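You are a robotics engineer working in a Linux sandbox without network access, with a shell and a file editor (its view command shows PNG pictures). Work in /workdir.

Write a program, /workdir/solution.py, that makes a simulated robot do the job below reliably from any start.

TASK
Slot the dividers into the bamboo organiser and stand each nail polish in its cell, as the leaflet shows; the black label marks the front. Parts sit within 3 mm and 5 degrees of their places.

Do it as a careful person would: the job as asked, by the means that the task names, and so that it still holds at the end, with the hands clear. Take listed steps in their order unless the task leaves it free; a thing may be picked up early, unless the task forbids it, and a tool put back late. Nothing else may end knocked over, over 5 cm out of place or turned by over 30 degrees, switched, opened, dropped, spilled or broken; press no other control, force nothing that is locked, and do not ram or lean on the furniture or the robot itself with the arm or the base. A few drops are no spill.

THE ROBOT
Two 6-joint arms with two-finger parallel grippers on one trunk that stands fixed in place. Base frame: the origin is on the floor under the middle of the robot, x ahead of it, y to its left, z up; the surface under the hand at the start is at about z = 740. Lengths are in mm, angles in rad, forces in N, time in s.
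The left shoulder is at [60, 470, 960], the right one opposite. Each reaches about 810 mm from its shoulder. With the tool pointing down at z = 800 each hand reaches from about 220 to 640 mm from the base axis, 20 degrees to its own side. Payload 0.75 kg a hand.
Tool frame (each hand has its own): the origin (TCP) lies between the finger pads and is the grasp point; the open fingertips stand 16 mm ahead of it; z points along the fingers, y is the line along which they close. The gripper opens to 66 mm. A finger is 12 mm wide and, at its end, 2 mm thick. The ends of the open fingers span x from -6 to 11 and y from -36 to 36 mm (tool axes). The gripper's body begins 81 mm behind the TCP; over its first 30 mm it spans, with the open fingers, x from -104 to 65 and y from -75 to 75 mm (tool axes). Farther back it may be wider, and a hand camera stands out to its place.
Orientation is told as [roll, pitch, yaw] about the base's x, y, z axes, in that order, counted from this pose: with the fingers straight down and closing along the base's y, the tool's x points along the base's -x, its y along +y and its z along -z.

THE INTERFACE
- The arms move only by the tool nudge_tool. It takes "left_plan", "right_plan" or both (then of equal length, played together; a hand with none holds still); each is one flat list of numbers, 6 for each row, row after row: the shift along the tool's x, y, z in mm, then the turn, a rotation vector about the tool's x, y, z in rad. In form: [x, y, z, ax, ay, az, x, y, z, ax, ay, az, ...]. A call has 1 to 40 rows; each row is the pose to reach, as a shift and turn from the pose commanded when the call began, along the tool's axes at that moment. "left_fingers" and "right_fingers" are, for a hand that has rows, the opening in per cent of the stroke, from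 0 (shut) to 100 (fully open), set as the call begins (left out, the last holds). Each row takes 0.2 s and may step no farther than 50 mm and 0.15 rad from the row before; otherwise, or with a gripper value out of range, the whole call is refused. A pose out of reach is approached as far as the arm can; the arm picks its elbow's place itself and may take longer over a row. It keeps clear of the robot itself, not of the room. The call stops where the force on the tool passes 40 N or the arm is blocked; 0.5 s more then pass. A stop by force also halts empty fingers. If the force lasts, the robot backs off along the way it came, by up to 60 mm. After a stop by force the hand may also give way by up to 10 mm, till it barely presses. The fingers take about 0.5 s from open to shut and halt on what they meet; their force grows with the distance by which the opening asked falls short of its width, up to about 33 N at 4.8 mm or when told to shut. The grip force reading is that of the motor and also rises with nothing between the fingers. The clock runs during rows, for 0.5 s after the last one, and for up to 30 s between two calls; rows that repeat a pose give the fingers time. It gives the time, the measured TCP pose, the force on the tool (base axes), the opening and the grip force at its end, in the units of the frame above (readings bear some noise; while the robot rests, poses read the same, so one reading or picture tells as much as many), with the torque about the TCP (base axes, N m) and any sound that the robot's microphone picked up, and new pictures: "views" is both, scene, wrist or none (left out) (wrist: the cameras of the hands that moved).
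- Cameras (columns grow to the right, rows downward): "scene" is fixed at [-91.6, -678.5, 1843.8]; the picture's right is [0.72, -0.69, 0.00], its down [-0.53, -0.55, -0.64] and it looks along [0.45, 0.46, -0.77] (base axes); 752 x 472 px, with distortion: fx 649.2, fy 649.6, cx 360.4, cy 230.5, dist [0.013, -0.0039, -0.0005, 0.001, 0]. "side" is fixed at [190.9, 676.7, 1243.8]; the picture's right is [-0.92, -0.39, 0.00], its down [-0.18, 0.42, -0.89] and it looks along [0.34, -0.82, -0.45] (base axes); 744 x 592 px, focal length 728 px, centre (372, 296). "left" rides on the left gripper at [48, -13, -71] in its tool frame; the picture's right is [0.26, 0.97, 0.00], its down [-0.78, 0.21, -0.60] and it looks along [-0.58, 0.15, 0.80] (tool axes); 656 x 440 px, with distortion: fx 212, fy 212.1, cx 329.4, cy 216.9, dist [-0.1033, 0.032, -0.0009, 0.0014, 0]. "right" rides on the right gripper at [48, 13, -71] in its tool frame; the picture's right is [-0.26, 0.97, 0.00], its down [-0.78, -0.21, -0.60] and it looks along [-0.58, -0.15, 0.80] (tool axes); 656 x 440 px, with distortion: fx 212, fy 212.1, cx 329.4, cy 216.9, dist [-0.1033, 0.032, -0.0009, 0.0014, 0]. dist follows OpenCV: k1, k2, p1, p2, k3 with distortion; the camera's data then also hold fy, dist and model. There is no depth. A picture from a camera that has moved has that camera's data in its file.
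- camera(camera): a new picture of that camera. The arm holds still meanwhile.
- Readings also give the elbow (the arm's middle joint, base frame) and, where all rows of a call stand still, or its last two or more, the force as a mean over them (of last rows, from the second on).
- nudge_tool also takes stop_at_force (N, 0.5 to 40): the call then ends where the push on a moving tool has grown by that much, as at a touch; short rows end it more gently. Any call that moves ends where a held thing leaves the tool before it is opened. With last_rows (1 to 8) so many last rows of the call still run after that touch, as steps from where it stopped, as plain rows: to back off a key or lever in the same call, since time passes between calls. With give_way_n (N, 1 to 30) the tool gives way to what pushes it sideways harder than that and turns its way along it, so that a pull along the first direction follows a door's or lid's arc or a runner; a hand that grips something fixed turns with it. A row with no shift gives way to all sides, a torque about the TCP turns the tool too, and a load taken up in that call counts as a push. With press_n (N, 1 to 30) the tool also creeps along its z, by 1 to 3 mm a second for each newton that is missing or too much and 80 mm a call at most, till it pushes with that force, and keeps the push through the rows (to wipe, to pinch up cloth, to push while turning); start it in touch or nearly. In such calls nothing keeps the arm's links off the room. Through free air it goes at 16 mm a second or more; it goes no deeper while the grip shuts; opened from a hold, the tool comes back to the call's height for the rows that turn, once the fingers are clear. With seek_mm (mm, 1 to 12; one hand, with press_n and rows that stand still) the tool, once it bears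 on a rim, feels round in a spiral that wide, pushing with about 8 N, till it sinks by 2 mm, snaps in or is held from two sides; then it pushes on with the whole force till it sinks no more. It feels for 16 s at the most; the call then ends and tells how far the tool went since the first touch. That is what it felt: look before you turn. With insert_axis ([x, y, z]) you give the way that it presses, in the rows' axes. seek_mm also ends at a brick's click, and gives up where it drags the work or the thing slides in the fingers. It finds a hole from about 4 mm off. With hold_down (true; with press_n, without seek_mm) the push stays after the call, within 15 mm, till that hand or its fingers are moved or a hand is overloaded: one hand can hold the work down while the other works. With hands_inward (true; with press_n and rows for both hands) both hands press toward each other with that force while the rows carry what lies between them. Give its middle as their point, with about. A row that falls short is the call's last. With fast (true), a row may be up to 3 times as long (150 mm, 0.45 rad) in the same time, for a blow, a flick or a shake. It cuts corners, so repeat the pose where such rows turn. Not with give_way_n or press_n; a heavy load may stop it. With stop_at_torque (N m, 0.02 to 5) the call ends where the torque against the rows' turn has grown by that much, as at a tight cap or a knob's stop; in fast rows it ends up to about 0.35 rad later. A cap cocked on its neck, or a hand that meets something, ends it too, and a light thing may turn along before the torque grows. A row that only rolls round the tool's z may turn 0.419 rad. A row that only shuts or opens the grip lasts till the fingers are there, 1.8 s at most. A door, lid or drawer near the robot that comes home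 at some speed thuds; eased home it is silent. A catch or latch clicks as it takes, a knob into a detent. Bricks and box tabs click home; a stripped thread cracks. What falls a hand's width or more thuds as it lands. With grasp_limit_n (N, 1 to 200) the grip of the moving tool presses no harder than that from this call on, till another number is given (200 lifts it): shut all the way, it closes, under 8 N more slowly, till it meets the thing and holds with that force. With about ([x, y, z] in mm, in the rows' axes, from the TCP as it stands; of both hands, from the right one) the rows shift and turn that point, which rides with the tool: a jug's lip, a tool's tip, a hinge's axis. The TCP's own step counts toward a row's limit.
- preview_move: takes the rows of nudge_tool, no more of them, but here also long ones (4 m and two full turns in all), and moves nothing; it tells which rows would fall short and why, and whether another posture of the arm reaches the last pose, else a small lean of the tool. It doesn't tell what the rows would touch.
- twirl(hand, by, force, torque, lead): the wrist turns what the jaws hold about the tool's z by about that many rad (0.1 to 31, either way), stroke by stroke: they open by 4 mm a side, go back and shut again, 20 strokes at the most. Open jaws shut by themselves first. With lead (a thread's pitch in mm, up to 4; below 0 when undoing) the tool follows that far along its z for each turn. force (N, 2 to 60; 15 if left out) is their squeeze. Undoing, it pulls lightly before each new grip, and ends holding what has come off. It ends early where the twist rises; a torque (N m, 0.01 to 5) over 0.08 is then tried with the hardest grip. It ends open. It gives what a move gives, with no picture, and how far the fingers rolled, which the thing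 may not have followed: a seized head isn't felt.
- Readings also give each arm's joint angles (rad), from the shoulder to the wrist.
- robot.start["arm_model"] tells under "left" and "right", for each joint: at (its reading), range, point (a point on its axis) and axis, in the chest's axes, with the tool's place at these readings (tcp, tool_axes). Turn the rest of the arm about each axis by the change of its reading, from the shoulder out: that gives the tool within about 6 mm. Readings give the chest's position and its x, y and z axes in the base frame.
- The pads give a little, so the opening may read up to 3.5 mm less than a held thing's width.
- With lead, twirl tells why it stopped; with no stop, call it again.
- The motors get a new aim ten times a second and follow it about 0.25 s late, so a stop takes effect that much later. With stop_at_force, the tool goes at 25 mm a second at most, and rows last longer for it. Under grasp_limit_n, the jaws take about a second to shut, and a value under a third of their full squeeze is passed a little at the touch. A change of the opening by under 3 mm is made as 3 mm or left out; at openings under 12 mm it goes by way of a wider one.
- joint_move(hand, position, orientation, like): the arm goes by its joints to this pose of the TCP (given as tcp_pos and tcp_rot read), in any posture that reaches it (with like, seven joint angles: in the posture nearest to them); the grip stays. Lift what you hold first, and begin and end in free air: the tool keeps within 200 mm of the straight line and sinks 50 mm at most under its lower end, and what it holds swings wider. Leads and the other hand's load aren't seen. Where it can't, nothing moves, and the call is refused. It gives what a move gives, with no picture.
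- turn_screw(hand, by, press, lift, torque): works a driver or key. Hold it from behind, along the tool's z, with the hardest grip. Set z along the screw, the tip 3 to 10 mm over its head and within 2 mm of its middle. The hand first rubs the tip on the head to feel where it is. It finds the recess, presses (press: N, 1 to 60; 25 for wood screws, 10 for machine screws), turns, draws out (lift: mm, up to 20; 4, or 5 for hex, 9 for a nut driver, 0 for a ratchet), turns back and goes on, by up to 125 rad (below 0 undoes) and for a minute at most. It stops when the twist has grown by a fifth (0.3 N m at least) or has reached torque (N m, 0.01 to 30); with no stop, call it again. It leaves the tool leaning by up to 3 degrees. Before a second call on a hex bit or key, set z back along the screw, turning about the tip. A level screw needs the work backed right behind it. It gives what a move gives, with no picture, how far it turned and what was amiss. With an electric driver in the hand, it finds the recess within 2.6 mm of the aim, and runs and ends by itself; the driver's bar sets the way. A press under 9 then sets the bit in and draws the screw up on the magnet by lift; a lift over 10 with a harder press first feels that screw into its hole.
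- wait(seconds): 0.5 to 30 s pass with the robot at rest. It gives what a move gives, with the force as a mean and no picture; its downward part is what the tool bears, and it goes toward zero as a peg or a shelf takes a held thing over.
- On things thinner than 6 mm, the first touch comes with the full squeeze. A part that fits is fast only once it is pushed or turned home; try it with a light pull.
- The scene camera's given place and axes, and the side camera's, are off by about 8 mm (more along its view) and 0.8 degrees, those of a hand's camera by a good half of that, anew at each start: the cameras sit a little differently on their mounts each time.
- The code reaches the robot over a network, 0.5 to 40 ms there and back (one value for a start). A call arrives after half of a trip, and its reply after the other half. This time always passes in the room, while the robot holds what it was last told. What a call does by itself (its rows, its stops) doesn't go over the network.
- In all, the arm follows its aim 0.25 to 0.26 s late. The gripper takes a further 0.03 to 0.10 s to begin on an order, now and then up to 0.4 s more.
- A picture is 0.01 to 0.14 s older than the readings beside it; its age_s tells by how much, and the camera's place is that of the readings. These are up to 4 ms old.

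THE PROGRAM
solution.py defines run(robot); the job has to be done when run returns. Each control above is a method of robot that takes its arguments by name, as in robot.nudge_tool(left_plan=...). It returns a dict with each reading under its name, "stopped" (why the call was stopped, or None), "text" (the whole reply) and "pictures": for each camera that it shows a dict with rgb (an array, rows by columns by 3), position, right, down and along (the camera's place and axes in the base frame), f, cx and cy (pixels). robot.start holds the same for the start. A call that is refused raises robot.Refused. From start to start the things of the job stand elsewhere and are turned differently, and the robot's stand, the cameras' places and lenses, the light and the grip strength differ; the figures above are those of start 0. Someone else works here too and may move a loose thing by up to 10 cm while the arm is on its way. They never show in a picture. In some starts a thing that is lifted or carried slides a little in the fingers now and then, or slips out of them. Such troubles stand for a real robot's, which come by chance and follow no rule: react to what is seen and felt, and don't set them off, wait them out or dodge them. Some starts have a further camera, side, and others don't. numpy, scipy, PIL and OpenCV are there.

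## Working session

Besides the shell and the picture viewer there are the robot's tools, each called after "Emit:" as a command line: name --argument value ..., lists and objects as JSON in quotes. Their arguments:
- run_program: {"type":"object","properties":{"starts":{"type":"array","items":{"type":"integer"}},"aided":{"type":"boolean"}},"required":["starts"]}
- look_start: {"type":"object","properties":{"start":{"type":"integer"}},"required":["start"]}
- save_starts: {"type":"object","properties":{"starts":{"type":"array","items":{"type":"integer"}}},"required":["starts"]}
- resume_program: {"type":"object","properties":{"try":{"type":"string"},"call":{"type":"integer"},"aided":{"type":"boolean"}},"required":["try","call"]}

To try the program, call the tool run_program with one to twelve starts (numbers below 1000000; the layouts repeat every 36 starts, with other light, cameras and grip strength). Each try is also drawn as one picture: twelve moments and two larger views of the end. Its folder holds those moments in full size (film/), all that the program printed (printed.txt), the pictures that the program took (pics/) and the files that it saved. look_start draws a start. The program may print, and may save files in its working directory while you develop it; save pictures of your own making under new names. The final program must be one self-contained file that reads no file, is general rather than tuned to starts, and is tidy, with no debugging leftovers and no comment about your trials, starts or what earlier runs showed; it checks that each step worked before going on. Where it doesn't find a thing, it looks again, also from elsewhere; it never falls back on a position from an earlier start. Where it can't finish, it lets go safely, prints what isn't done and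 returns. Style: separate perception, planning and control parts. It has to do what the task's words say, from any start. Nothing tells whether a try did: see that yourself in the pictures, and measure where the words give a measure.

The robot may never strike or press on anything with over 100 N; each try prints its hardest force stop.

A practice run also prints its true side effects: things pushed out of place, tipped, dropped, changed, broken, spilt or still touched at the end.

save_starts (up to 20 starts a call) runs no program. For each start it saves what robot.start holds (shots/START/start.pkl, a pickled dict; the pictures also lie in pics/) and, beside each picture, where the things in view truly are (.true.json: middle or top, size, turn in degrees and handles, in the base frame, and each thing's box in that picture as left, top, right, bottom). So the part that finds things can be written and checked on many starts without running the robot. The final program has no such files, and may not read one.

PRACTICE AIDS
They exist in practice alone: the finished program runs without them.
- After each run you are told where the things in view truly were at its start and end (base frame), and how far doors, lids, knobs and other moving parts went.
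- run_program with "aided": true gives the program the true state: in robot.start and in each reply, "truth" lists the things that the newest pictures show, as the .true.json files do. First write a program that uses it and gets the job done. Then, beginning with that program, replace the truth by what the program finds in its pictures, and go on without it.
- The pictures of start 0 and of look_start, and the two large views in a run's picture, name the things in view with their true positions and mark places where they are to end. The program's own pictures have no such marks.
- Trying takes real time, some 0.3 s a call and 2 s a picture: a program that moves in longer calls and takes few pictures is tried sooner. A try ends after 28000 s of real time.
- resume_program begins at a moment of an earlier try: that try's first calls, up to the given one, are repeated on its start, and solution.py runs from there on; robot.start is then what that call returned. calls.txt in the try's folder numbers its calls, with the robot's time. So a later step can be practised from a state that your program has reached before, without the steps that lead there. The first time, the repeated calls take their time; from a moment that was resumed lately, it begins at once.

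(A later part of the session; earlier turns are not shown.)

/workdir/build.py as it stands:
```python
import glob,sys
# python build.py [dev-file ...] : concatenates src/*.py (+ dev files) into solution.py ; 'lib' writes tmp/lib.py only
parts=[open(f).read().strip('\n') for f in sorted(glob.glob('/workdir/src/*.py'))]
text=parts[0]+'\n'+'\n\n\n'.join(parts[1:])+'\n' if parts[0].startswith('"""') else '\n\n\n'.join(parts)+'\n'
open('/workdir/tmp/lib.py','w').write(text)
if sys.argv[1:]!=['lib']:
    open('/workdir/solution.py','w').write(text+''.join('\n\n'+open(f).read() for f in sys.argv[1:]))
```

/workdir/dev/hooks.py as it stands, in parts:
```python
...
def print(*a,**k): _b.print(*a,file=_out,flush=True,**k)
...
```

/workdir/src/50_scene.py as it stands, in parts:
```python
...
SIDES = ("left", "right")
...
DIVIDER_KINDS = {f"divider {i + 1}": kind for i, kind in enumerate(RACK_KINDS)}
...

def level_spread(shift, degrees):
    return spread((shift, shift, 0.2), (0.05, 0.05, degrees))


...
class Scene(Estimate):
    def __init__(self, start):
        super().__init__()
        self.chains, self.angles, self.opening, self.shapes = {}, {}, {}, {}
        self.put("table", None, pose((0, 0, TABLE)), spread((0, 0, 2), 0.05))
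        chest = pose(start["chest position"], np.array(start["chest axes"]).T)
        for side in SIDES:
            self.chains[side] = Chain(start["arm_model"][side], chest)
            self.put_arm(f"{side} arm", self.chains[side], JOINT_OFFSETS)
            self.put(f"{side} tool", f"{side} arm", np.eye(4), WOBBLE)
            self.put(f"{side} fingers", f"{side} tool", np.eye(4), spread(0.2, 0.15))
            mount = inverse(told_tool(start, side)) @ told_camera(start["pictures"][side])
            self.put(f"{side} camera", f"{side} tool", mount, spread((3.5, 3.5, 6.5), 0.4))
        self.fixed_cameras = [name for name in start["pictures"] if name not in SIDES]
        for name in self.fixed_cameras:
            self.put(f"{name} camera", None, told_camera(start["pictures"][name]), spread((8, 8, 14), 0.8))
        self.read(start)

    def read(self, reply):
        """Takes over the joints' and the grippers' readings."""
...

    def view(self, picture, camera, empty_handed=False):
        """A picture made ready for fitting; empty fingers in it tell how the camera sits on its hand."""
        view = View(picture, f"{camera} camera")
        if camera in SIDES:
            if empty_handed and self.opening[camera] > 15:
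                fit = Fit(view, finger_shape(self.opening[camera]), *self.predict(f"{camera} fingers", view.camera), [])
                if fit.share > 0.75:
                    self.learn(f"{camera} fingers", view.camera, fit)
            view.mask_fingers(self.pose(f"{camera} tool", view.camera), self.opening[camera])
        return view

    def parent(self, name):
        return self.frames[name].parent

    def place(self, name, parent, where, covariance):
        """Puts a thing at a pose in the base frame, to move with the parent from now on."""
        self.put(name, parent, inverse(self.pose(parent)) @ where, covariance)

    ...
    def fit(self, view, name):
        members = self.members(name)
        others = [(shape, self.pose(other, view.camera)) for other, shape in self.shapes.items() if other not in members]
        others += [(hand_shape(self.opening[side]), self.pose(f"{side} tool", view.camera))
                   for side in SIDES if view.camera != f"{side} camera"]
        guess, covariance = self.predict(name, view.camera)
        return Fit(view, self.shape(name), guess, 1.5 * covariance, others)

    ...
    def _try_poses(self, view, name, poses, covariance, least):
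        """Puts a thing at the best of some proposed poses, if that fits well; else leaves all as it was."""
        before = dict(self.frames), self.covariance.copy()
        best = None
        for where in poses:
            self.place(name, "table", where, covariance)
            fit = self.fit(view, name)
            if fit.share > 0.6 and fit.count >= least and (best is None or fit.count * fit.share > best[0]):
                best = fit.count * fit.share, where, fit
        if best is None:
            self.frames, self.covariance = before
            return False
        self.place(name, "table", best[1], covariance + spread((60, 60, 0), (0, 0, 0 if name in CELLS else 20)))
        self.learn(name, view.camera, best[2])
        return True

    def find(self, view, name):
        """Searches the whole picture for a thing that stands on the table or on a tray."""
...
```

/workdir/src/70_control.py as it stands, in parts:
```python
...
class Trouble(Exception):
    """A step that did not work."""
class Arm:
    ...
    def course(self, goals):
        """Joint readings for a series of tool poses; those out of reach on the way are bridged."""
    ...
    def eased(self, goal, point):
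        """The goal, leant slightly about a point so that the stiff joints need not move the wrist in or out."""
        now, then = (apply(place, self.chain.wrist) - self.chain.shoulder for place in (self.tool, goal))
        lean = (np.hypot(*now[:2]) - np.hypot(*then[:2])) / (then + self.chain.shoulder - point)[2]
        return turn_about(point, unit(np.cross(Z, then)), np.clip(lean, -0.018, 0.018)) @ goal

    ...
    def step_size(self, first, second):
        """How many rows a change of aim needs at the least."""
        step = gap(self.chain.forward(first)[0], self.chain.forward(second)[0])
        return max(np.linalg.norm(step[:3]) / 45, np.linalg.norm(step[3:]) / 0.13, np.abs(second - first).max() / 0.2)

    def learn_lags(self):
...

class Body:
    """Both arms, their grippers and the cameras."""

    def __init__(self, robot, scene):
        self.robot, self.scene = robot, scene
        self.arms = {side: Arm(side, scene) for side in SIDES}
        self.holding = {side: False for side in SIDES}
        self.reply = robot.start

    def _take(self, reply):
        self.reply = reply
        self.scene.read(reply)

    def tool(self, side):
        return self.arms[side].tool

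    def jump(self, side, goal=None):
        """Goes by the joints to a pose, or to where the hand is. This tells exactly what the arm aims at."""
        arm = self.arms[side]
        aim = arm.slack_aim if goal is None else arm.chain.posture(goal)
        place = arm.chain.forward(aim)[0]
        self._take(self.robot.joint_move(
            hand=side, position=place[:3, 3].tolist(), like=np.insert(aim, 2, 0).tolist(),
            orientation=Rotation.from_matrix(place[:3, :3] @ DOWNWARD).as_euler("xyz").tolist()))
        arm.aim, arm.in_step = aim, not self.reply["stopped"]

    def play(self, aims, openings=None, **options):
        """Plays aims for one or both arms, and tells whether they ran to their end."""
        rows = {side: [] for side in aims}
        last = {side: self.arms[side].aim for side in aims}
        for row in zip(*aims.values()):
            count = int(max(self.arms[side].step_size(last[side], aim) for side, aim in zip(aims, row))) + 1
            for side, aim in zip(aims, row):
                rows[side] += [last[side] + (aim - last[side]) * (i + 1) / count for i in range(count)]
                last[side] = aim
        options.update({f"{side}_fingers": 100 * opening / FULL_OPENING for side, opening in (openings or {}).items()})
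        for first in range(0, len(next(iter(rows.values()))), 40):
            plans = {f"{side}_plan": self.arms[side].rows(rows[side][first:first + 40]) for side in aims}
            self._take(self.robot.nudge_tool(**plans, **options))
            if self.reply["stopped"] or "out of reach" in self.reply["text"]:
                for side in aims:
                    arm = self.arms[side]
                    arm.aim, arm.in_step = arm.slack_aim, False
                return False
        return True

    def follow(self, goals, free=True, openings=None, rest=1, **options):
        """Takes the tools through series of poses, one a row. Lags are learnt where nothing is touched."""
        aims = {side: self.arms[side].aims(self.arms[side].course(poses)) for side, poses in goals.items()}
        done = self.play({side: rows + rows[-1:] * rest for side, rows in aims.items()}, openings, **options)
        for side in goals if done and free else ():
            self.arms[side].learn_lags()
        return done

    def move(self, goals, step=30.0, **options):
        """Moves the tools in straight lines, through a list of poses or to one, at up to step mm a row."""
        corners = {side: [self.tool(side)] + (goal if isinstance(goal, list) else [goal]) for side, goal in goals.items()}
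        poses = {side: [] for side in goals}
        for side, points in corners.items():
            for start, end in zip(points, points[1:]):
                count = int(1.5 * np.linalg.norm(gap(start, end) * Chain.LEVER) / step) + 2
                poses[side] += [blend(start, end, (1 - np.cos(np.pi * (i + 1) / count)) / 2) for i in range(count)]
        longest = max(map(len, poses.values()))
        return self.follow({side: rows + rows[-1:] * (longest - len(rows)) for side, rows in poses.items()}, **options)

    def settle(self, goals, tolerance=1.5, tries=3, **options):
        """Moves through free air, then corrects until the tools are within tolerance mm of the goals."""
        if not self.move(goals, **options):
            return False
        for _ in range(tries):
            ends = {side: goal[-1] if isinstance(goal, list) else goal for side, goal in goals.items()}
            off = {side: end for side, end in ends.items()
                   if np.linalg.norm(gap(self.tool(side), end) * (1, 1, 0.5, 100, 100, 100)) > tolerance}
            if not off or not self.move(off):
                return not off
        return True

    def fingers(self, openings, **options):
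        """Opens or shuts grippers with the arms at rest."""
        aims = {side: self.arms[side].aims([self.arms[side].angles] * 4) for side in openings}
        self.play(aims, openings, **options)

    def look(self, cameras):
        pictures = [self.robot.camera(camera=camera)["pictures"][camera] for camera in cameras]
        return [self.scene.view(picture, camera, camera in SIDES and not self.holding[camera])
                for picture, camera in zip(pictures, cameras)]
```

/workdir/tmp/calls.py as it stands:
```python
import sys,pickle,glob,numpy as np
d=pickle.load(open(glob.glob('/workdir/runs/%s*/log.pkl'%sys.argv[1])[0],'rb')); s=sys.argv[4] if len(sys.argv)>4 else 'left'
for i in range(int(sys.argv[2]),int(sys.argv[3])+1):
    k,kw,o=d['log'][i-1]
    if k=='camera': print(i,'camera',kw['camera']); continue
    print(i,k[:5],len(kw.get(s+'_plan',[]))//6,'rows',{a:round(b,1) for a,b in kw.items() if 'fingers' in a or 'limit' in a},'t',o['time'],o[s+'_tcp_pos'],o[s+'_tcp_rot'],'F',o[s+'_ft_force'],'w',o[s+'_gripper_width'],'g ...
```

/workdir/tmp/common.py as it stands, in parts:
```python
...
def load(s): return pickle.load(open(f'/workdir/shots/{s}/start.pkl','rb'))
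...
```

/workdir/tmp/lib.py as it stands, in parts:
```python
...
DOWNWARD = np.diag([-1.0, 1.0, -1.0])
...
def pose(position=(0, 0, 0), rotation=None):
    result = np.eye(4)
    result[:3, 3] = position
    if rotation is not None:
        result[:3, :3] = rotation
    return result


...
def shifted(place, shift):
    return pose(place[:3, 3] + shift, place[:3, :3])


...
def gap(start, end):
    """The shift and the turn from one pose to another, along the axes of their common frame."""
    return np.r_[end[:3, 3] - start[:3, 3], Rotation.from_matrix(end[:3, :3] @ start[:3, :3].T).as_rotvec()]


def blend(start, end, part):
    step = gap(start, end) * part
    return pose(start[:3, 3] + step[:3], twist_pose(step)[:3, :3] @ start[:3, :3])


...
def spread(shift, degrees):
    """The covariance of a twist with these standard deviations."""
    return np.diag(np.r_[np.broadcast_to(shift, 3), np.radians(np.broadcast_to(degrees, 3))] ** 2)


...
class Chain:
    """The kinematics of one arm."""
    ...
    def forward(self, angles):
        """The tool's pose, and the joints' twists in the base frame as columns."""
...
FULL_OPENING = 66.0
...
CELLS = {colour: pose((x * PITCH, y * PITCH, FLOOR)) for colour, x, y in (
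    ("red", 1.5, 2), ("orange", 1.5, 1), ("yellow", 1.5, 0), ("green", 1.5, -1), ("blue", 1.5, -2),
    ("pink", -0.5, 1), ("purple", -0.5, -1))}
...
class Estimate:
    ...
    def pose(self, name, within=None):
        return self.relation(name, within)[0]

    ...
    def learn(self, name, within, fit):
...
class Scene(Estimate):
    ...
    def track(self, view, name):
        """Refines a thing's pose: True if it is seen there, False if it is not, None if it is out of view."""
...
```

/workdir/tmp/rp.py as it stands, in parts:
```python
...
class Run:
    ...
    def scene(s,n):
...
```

```bash
cd /workdir
python - <<'EOF'
p='src/70_control.py'; s=open(p).read()
a=s.index("class Body:")
s=s[:a]+'''class Body:
    """Both arms, their grippers and the cameras. A move that is stopped, or loses its load, raises Trouble."""

    def __init__(self, robot, scene):
        self.robot, self.scene = robot, scene
        self.arms = {side: Arm(side, scene) for side in SIDES}
        self.reply = robot.start

    def tool(self, side):
        return self.arms[side].tool

    def _call(self, control, sides, **arguments):
        before = dict(self.scene.opening)
        self.reply = control(**arguments)
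        self.scene.read(self.reply)
        stopped = self.reply["stopped"] or ("a pose was out of reach" if "out of reach" in self.reply["text"] else None)
        for side in sides if stopped else ():
            self.arms[side].aim, self.arms[side].in_step = self.arms[side].slack_aim, False
        for side in SIDES:
            name = self.scene.held(side)
            if name and self.scene.opening[side] < before[side] / 3:
                self.scene.lose(name)
                raise Trouble(f"{title(name)} slipped out of the fingers")
        if stopped:
            raise Trouble(stopped)

    def get_in_step(self, side):
        """Goes by the joints to where the hand is, which tells exactly what the arm aims at."""
        arm = self.arms[side]
        arm.aim, arm.in_step = arm.slack_aim, True
        place = arm.chain.forward(arm.aim)[0]
        try:
            self._call(self.robot.joint_move, [side], hand=side, position=place[:3, 3].tolist(),
                       orientation=Rotation.from_matrix(place[:3, :3] @ DOWNWARD).as_euler("xyz").tolist(),
                       like=np.insert(arm.aim, 2, 0).tolist())
        except self.robot.Refused:
            arm.in_step = False

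    def play(self, aims, openings=None, **options):
        """Plays aims for one or both arms, in as many rows and calls as they need."""
        rows = {side: [] for side in aims}
        last = {side: self.arms[side].aim for side in aims}
        for row in zip(*aims.values()):
            count = int(max(self.arms[side].step_size(last[side], aim) for side, aim in zip(aims, row))) + 1
            for side, aim in zip(aims, row):
                rows[side] += [last[side] + (aim - last[side]) * (i + 1) / count for i in range(count)]
                last[side] = aim
        options.update({f"{side}_fingers": 100 * opening / FULL_OPENING for side, opening in (openings or {}).items()})
        for first in range(0, len(next(iter(rows.values()))), 40):
            plans = {f"{side}_plan": self.arms[side].rows(rows[side][first:first + 40]) for side in aims}
            self._call(self.robot.nudge_tool, aims, **plans, **options)

    def follow(self, goals, free=True, openings=None, rest=1):
        """Takes the tools through series of poses, one a row. Lags are learnt where nothing is touched."""
        courses = {side: self.arms[side].course(poses) for side, poses in goals.items()}
        aims = {side: self.arms[side].aims(course) for side, course in courses.items()}
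        self.play({side: rows + rows[-1:] * rest for side, rows in aims.items()}, openings)
        for side in goals if free else ():
            self.arms[side].learn_lags()

    def move(self, goals, step=30.0, **options):
        """Moves the tools in straight lines, through a list of poses or to one, at up to step mm a row."""
        corners = {side: [self.tool(side)] + (goal if isinstance(goal, list) else [goal]) for side, goal in goals.items()}
        poses = {side: [] for side in goals}
        for side, points in corners.items():
            for start, end in zip(points, points[1:]):
                count = int(1.5 * np.linalg.norm(gap(start, end) * Chain.LEVER) / step) + 2
                poses[side] += [blend(start, end, (1 - np.cos(np.pi * (i + 1) / count)) / 2) for i in range(count)]
        longest = max(map(len, poses.values()))
        self.follow({side: rows + rows[-1:] * (longest - len(rows)) for side, rows in poses.items()}, **options)

    def descend(self, goals, heights, step=10.0):
        """Comes down to these heights above the goals in turn, each time making up for the last one's error."""
        for height in heights:
            stops = {side: shifted(goal, Z * height) for side, goal in goals.items()}
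            self.move({side: self.arms[side].eased(stop, stop[:3, 3]) for side, stop in stops.items()}, step=step)

    def fingers(self, openings, **options):
        """Opens or shuts grippers with the arms at rest."""
        aims = {side: self.arms[side].aims([self.arms[side].angles] * 4) for side in openings}
        self.play(aims, openings, **options)

    def look(self, cameras):
        pictures = [self.robot.camera(camera=camera)["pictures"][camera] for camera in cameras]
        return [self.scene.view(picture, camera) for picture, camera in zip(pictures, cameras)]
'''
open(p,'w').write(s)

p='src/50_scene.py'; s=open(p).read()
s=s.replace('def view(self, picture, camera, empty_handed=False):','def view(self, picture, camera):')
s=s.replace('if empty_handed and self.opening[camera] > 15:','if not self.held(camera) and self.opening[camera] > 15:')
s=s.replace('''    def place(self, name, parent, where, covariance):''','''    def held(self, side):
        return next((name for name in self.shapes if self.parent(name) == f"{side} fingers"), None)

    def lose(self, name):
        """Gives up a thing's pose, but for where it was last."""
        self.place(name, "table", self.pose(name), spread(10, 3))
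        self.lost.add(name)

    def place(self, name, parent, where, covariance):''')
s=s.replace("self.chains, self.angles, self.opening, self.shapes = {}, {}, {}, {}","self.chains, self.angles, self.opening, self.shapes, self.lost = {}, {}, {}, {}, set()")
s=s.replace("for other, shape in self.shapes.items() if other not in members]","for other, shape in self.shapes.items()\n                  if other not in members and other not in self.lost]")
s=s.replace('''        self.learn(name, view.camera, best[2])
        return True
''','''        self.learn(name, view.camera, best[2])
        self.lost.discard(name)
        return True
''')
s=s.replace('''def level_spread(shift, degrees):''','''def title(name):
    return f"the {name} bottle" if name in CELLS else f"a {DIVIDER_KINDS[name]} divider" if name in DIVIDER_KINDS else f"the {name}"


def level_spread(shift, degrees):''')
open(p,'w').write(s)
EOF
sed -n 1,60p src/50_scene.py >/dev/null; python - <<'EOF'
import pickle,numpy as np
for s in range(0,36,3):
    st=pickle.load(open('/workdir/shots/%d/start.pkl'%s,'rb'))
    print(s,st['left_tcp_pos'],st['right_tcp_pos'],st['left_joint angles'],list(st['pictures']))
EOF
```

```text
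0 [284.2, 58.8, 1079.2] [378.3, -178.1, 988.1] [1.072, 0.433, 0.0, 0.897, 0.0, 1.826, 1.07] ['scene', 'right', 'left', 'side']
3 [314.6, 730.0, 1033.0] [338.8, -705.5, 1071.3] [-0.794, 0.042, 0.0, 1.611, -0.003, 1.525, -0.794] ['scene', 'right', 'left', 'side']
6 [325.9, 137.9, 1003.2] [385.5, -162.1, 987.2] [0.895, 0.243, 0.0, 1.442, 0.002, 1.47, 0.894] ['scene', 'right', 'left', 'side']
9 [270.7, 104.9, 1075.2] [366.7, -202.0, 1020.5] [1.047, 0.229, 0.0, 1.22, 0.0, 1.705, 1.045] ['scene', 'right', 'left', 'side']
12 [370.6, 194.2, 1035.9] [326.3, -137.2, 1040.4] [0.726, 0.201, 0.0, 1.393, 0.0, 1.564, 0.724] ['scene', 'right', 'left', 'side']
15 [295.0, 748.9, 1077.9] [353.8, -683.4, 1025.2] [-0.869, 0.045, 0.0, 1.459, -0.002, 1.676, -0.869] ['scene', 'right', 'left', 'side']
18 [375.4, 184.2, 985.8] [358.0, -678.0, 1024.0] [0.737, 0.253, 0.0, 1.487, 0.0, 1.415, 0.735] ['scene', 'right', 'left', 'side']
21 [364.3, 205.9, 1045.8] [389.9, -151.2, 960.9] [0.714, 0.155, 0.0, 1.421, 0.0, 1.578, 0.714] ['scene', 'right', 'left', 'side']
24 [354.6, 222.1, 1062.9] [345.6, -76.3, 1014.5] [0.7, 0.094, 0.0, 1.445, 0.0, 1.614, 0.698] ['scene', 'right', 'left', 'side']
27 [363.4, 207.9, 1039.6] [338.5, -104.0, 1030.3] [0.714, 0.15, 0.0, 1.449, 0.0, 1.555, 0.712] ['scene', 'right', 'left', 'side']
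30 [358.2, 216.2, 1051.4] [279.4, -76.9, 1053.6] [0.705, 0.117, 0.0, 1.452, 0.0, 1.585, 0.703] ['scene', 'right', 'left', 'side']
33 [367.7, 199.8, 1010.4] [399.8, -121.1, 959.8] [0.721, 0.185, 0.0, 1.499, 0.0, 1.47, 0.719] ['scene', 'right', 'left', 'side']
```

```bash
cd /workdir && python - <<'EOF'
p='/workdir/src/80_job.py'; s=open(p).read()
s=s.replace("seen = [self.scene.track(view, name) for view in views]","seen = [name not in self.scene.lost and self.scene.track(view, name) for view in views]")
open(p,'w').write(s)
EOF
python build.py dev/hooks.py
```

```text
(no output)
```

Emit:
run_program --starts '[4,1]' --aided true

```text
start 4: the program ran to its end; ended at 264 s after 140 calls; force stops 0; side effects: none; picture: runs/016_start4/film.png
truly, at the start (base frame, mm): long divider middle [568.0, 340.0, 765.0], turned -5.0 degrees; long divider middle [562.0, 274.0, 765.0], turned -5.0 degrees; long divider middle [557.0, 209.0, 765.0], turned -5.0 degrees; short divider middle [571.0, 373.0, 765.0], turned -5.0 degrees; short divider middle [565.0, 307.0, 765.0], turned -5.0 degrees; short divider middle [560.0, 242.0, 765.0], turned -5.0 degrees; short divider middle [554.0, 176.0, 765.0], turned -5.0 degrees; nail polish bottle middle [592.0, -337.0, 784.0], turned -90.0 degrees; nail polish bottle middle [528.0, -263.0, 784.0], turned -90.0 degrees; nail polish bottle middle [464.0, -337.0, 784.0], turned -90.0 degrees; nail polish bottle middle [656.0, -263.0, 784.0], turned -90.0 degrees; nail polish bottle middle [464.0, -263.0, 784.0], turned -90.0 degrees; nail polish bottle middle [528.0, -337.0, 784.0], turned -90.0 degrees; nail polish bottle middle [592.0, -263.0, 784.0], turned -90.0 degrees; bamboo organiser middle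 [540.0, -40.0, 763.0], turned -90.0 degrees; white tray middle [560.0, -300.0, 745.0], turned -90.0 degrees
truly, at the end (base frame, mm): long divider middle [492.0, 266.0, 767.0], turned -5.0 degrees; long divider middle [324.0, -14.0, 766.0], turned -95.0 degrees; long divider middle [374.0, -18.0, 766.0], turned -95.0 degrees; short divider middle [571.0, 373.0, 765.0], turned -5.0 degrees; short divider middle [565.0, 308.0, 765.0], turned -5.0 degrees; short divider middle [560.0, 240.0, 765.0], turned -5.0 degrees; short divider middle [554.0, 176.0, 765.0], turned -5.0 degrees; nail polish bottle middle [592.0, -337.0, 784.0], turned -90.0 degrees; nail polish bottle middle [528.0, -263.0, 784.0], turned -90.0 degrees; nail polish bottle middle [464.0, -337.0, 784.0], turned -90.0 degrees; nail polish bottle middle [656.0, -263.0, 784.0], turned -90.0 degrees; nail polish bottle middle [464.0, -263.0, 784.0], turned -90.0 degrees; nail polish bottle middle [528.0, -337.0, 784.0], turned -90.0 degrees; nail polish bottle middle [592.0, -263.0, 784.0], turned -90.0 degrees; bamboo organiser middle [323.0, -14.0, 763.0], turned -95.0 degrees; white tray middle [560.0, -300.0, 745.0], turned -90.0 degrees
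[66] TROUBLE a long divider does not find its second groove
[80] TROUBLE a long divider does not find its second groove
[108] TROUBLE a long divider slipped out of the fingers
[116] TROUBLE a long divider is lost
[120] TROUBLE a long divider is lost
[124] TROUBLE a long divider is lost
[128] TROUBLE a long divider is lost
[132] TROUBLE a long divider is lost
[136] TROUBLE a long divider is lost
[140] TROUBLE a long divider is lost
Not done: a long divider is lost
calls 140 looks 56 real 235 cpu 16

start 1: the program ran to its end; ended at 46 s after 36 calls; force stops 0; side effects: none; picture: runs/016_start1/film.png
truly, at the start (base frame, mm): long divider middle [606.0, 297.0, 765.0], turned -3.0 degrees; long divider middle [603.0, 231.0, 765.0], turned -3.0 degrees; long divider middle [600.0, 165.0, 765.0], turned -3.0 degrees; short divider middle [608.0, 330.0, 765.0], turned -3.0 degrees; short divider middle [605.0, 264.0, 765.0], turned -3.0 degrees; short divider middle [601.0, 198.0, 765.0], turned -3.0 degrees; short divider middle [598.0, 133.0, 765.0], turned -3.0 degrees; nail polish bottle middle [642.0, -387.0, 784.0], turned -90.0 degrees; nail polish bottle middle [578.0, -313.0, 784.0], turned -90.0 degrees; nail polish bottle middle [514.0, -387.0, 784.0], turned -90.0 degrees; nail polish bottle middle [706.0, -313.0, 784.0], turned -90.0 degrees; nail polish bottle middle [514.0, -313.0, 784.0], turned -90.0 degrees; nail polish bottle middle [578.0, -387.0, 784.0], turned -90.0 degrees; nail polish bottle middle [642.0, -313.0, 784.0], turned -90.0 degrees
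truly, at the end (base frame, mm): long divider middle [606.0, 297.0, 765.0], turned -3.0 degrees; long divider middle [603.0, 231.0, 765.0], turned -3.0 degrees; long divider middle [600.0, 165.0, 765.0], turned -3.0 degrees; short divider middle [608.0, 330.0, 765.0], turned -3.0 degrees; short divider middle [605.0, 264.0, 765.0], turned -3.0 degrees; short divider middle [601.0, 198.0, 765.0], turned -3.0 degrees; short divider middle [598.0, 133.0, 765.0], turned -3.0 degrees; nail polish bottle middle [642.0, -387.0, 784.0], turned -90.0 degrees; nail polish bottle middle [578.0, -313.0, 784.0], turned -90.0 degrees; nail polish bottle middle [514.0, -387.0, 784.0], turned -90.0 degrees; nail polish bottle middle [706.0, -313.0, 784.0], turned -90.0 degrees; nail polish bottle middle [514.0, -313.0, 784.0], turned -90.0 degrees; nail polish bottle middle [578.0, -387.0, 784.0], turned -90.0 degrees; nail polish bottle middle [642.0, -313.0, 784.0], turned -90.0 degrees; bamboo organiser middle [590.0, -90.0, 763.0], turned -90.0 degrees; white tray middle [610.0, -350.0, 745.0], turned -90.0 degrees
[8] TROUBLE the left hand cannot reach [570.  39. 810.]
[12] TROUBLE the left hand cannot reach [570.  39. 810.]
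[16] TROUBLE the left hand cannot reach [569.  40. 810.]
[20] TROUBLE the left hand cannot reach [569.  40. 810.]
[24] TROUBLE the left hand cannot reach [569.  40. 810.]
[28] TROUBLE the left hand cannot reach [569.  40. 810.]
[32] TROUBLE the left hand cannot reach [569.  40. 810.]
[36] TROUBLE the left hand cannot reach [569.  40. 810.]
Not done: the left hand cannot reach [569.  40. 810.]
calls 36 looks 18 real 42 cpu 13
```

```bash
cd /workdir && cat runs/016_start4/dbg.txt | cut -c1-150 | sed -n 10,105p; python tmp/calls.py 016_start4 105 109
```

```text
   [11] right: orgr 0.90/282 s1.1 
   [18] left : orgr 0.94/288 s1.6 
   [19] right: orgr 0.94/302 s2.2 
[19] t=30 take_divider divider 2
   [21] left : rack 0.96/1319 s1.9 
   [23] left : rack 0.96/1205 s0.8 
[27] t=48 put_divider divider 2
   [30] right: orgr 0.81/360 s0.9 
   [31] left : orgr 0.91/441 s1.4 
   [30] right: div2 0.70/104 s0.7 | div2 true-est [ 0.5 -1.3  0.9] tilt 4
   [31] left : div2 0.98/136 s1.6 | div2 true-est [ 0.1 -0.4  0.7] tilt 4
      put_divider along 2.0 side [ 2. -0.] up [13.3 33.5] F [3.2, -3.7, 3.9]
   [35] right: orgr 0.82/355 s0.6 
   [36] left : orgr 0.84/400 s1.3 
   [35] right: div2 0.73/109 s0.6 | div2 true-est [ 0.5 -0.3  0.8] tilt 3
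   [36] left : div2 1.00/134 s1.1 | div2 true-est [0.5 0.1 0.8] tilt 3
      put_divider along -0.2 side [-0.2 -0.5] up [-7.2  5.7] F [-6.8, 8.0, 3.3]
      put_divider along -0.5 side [ 0.2 -0.8] up [-8.4  5.3] F [13.8, -20.1, -3.7]
   [39] right: orgr 0.85/339 s0.7 
   [40] left : orgr 0.90/376 s1.3 
   [39] right: div2 0.72/105 s0.7 | div2 true-est [1.  0.5 0.2] tilt 1
   [40] left : div2 0.98/138 s0.7 | div2 true-est [1.  0.7 0.3] tilt 1
      put_divider along -0.3 side [-0.2  0.6] up [-12.   -6.6] F [0.1, 0.9, 2.8]
   [44] right: orgr 0.83/480 s0.6 div2 0.93/121 s0.6 | div2 true-est [1.4 1.1 0.2] tilt 0
   [45] left : orgr 0.87/627 s1.1 div2 0.97/195 s0.9 | div2 true-est [1.2 1.  0.2] tilt 0
      is_seated   along -0.3 side [-1.1 -1.1] up [-40.6 -39.7] F [-1.1, 0.7, -8.1]
[45] t=74 take_divider divider 4
   [47] left : rack 0.94/1227 s1.6 
   [49] left : rack 0.94/1174 s0.7 
[53] t=91 put_divider divider 4
   [56] right: orgr 0.87/389 s1.1 
   [57] left : orgr 0.88/644 s2.3 
   [56] right: div4 0.67/108 s0.3 | div4 true-est [-0.   0.6  0.2] tilt 4
   [57] left : div4 0.98/136 s1.8 | div4 true-est [-0.3  0.7  0.8] tilt 4
      put_divider along 1.2 side [3. 1.] up [12.4 30.2] F [-8.9, 14.0, 0.8]
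   [61] right: orgr 0.87/404 s0.5 
   [62] left : orgr 0.89/622 s2.0 
   [61] right: div4 0.71/107 s0.8 | div4 true-est [0.3 0.5 0.4] tilt 2
   [62] left : div4 0.99/137 s1.4 | div4 true-est [0.2 0.5 0.8] tilt 2
      put_divider along 0.6 side [0.9 0.1] up [-10.5   3. ] F [0.4, 1.1, 4.1]
      put_divider along -0.2 side [0.8 0.7] up [-5.1  9.4] F [8.6, -14.9, -5.2]
   [65] right: orgr 0.88/397 s0.5 
   [66] left : orgr 0.86/624 s1.7 
   [65] right: div4 0.72/106 s1.2 | div4 true-est [-0.3  0.7 -0.2] tilt 4
   [66] left : div4 0.97/140 s1.4 | div4 true-est [-0.4  0.8  0.3] tilt 4
      put_divider along 0.6 side [ 0.2 -1.7] up [-17.4   0.9] F [-6.5, 12.0, 1.6]
[66] TROUBLE a long divider does not find its second groove
[66] t=112 recover
[67] t=115 put_divider divider 4
   [70] right: orgr 0.85/399 s0.7 
   [71] left : orgr 0.86/643 s1.4 
   [70] right: div4 0.65/106 s0.5 | div4 true-est [-0.4 -0.1 -0.7] tilt 5
   [71] left : div4 0.97/142 s1.6 | div4 true-est [-0.3 -0.1  0.4] tilt 5
      put_divider along 2.1 side [-0.   0.4] up [11.4 34. ] F [0.9, -3.2, 4.2]
   [75] right: orgr 0.86/405 s0.6 
   [76] left : orgr 0.86/630 s1.5 
   [75] right: div4 0.72/111 s1.3 | div4 true-est [-0.4  0.9  0.3] tilt 1
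   [76] left : div4 0.98/137 s1.3 | div4 true-est [-0.5  1.1  0.6] tilt 1
      put_divider along -0.2 side [-0.3 -0.8] up [-2.9  3.7] F [-5.3, 6.5, 3.3]
      put_divider along -1.0 side [-0.3 -0.5] up [-4.3  9.9] F [10.1, -17.9, -1.6]
   [79] right: orgr 0.86/395 s0.4 
   [80] left : orgr 0.86/623 s1.4 
   [79] right: div4 0.68/107 s1.1 | div4 true-est [0.2 0.2 0. ] tilt 4
   [80] left : div4 1.00/136 s1.5 | div4 true-est [0.2 0.6 0.7] tilt 4
      put_divider along -5.4 side [0.3 0.7] up [ -1.6 -15.8] F [-9.4, 16.7, 0.7]
[80] TROUBLE a long divider does not find its second groove
[80] t=131 recover
[81] t=134 put_divider divider 4
   [84] right: orgr 0.86/388 s0.4 
   [85] left : orgr 0.91/646 s0.7 
   [84] right: div4 0.66/107 s0.4 | div4 true-est [-0.7  0.7  0. ] tilt 4
   [85] left : div4 1.00/136 s1.5 | div4 true-est [-0.7  0.6  0.8] tilt 4
      put_divider along 0.3 side [1.  0.3] up [16.2 34.3] F [1.7, -2.7, 5.0]
   [89] right: orgr 0.88/400 s0.3 
   [90] left : orgr 0.88/625 s0.8 
   [89] right: div4 0.71/108 s1.1 | div4 true-est [-0.5 -0.3  0.2] tilt 2
   [90] left : div4 1.00/136 s1.5 | div4 true-est [-0.6 -0.4  0.7] tilt 2
      put_divider along -0.1 side [ 0.2 -1.3] up [-7.2  5.9] F [-5.4, 8.2, 1.9]
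      put_divider along 0.0 side [ 0.8 -0.5] up [-8.8  6.4] F [10.2, -19.7, -4.4]
   [93] right: orgr 0.86/396 s0.7 
   [94] left : orgr 0.86/622 s1.2 
   [93] right: div4 0.71/103 s0.9 | div4 true-est [0.  0.2 0.2] tilt 1
   [94] left : div4 0.99/136 s1.5 | div4 true-est [-0.   0.2  0.8] tilt 1
      put_divider along -0.1 side [ 0.3 -0.3] up [-12.9  -4.8] F [-8.8, 13.7, 0.7]
   [98] right: orgr 0.85/530 s0.9 div4 0.92/117 s0.7 | div4 true-est [0.8 0.6 0.3] tilt 0
   [99] left : orgr 0.89/836 s1.7 div4 0.97/196 s1.0 | div4 true-est [0.7 0.7 0.2] tilt 0
      is_seated   along 0.6 side [0.4 0.3] up [-40.  -40.4] F [-0.6, 0.3, -7.8]
[99] t=157 take_divider divider 6
   [101] left : rack 0.95/977 s1.6 
   [103] left : rack 0.95/932 s0.8 
[107] t=174 put_divider divider 6
[108] TROUBLE a long divider slipped out of the fingers
[108] t=178 recover
[112] t=182 find_divider divider 6
   [114] left : div6 0.02/112 s0.4 
   [116] left : div6 0.00/233 s2.7 
105 nudge 4 rows {} t 170.1 [567.3, 342.6, 778.6] [-0.021, -0.157, -0.035] F [-8.3, 2.8, 2.9] w 20.0 g 0.0  []
106 nudge 4 rows {'left_fingers': 0.0} t 171.4 [567.5, 342.2, 778.6] [-0.023, -0.159, -0.035] F [-1.1, 0.8, 5.0] w 4.2 g 21.7  []
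107 nudge 9 rows {} t 173.7 [566.8, 340.7, 840.4] [-0.031, -0.154, -0.038] F [-1.1, 0.6, -8.2] w 4.2 g 22.5  []
108 nudge 32 rows {} t 177.6 [470.8, 226.0, 856.2] [-0.051, -0.195, -0.552] F [3.2, -3.1, 2.8] w 0.0 g 17.9 stopped in row 14 (left hand): the held thing left the tool; the comma []
109 nudge 4 rows {'left_fingers': 21.2} t 179.3 [471.2, 227.6, 856.1] [-0.049, -0.192, -0.553] F [2.7, 0.0, 0.5] w 14.0 g 0.1  []
```

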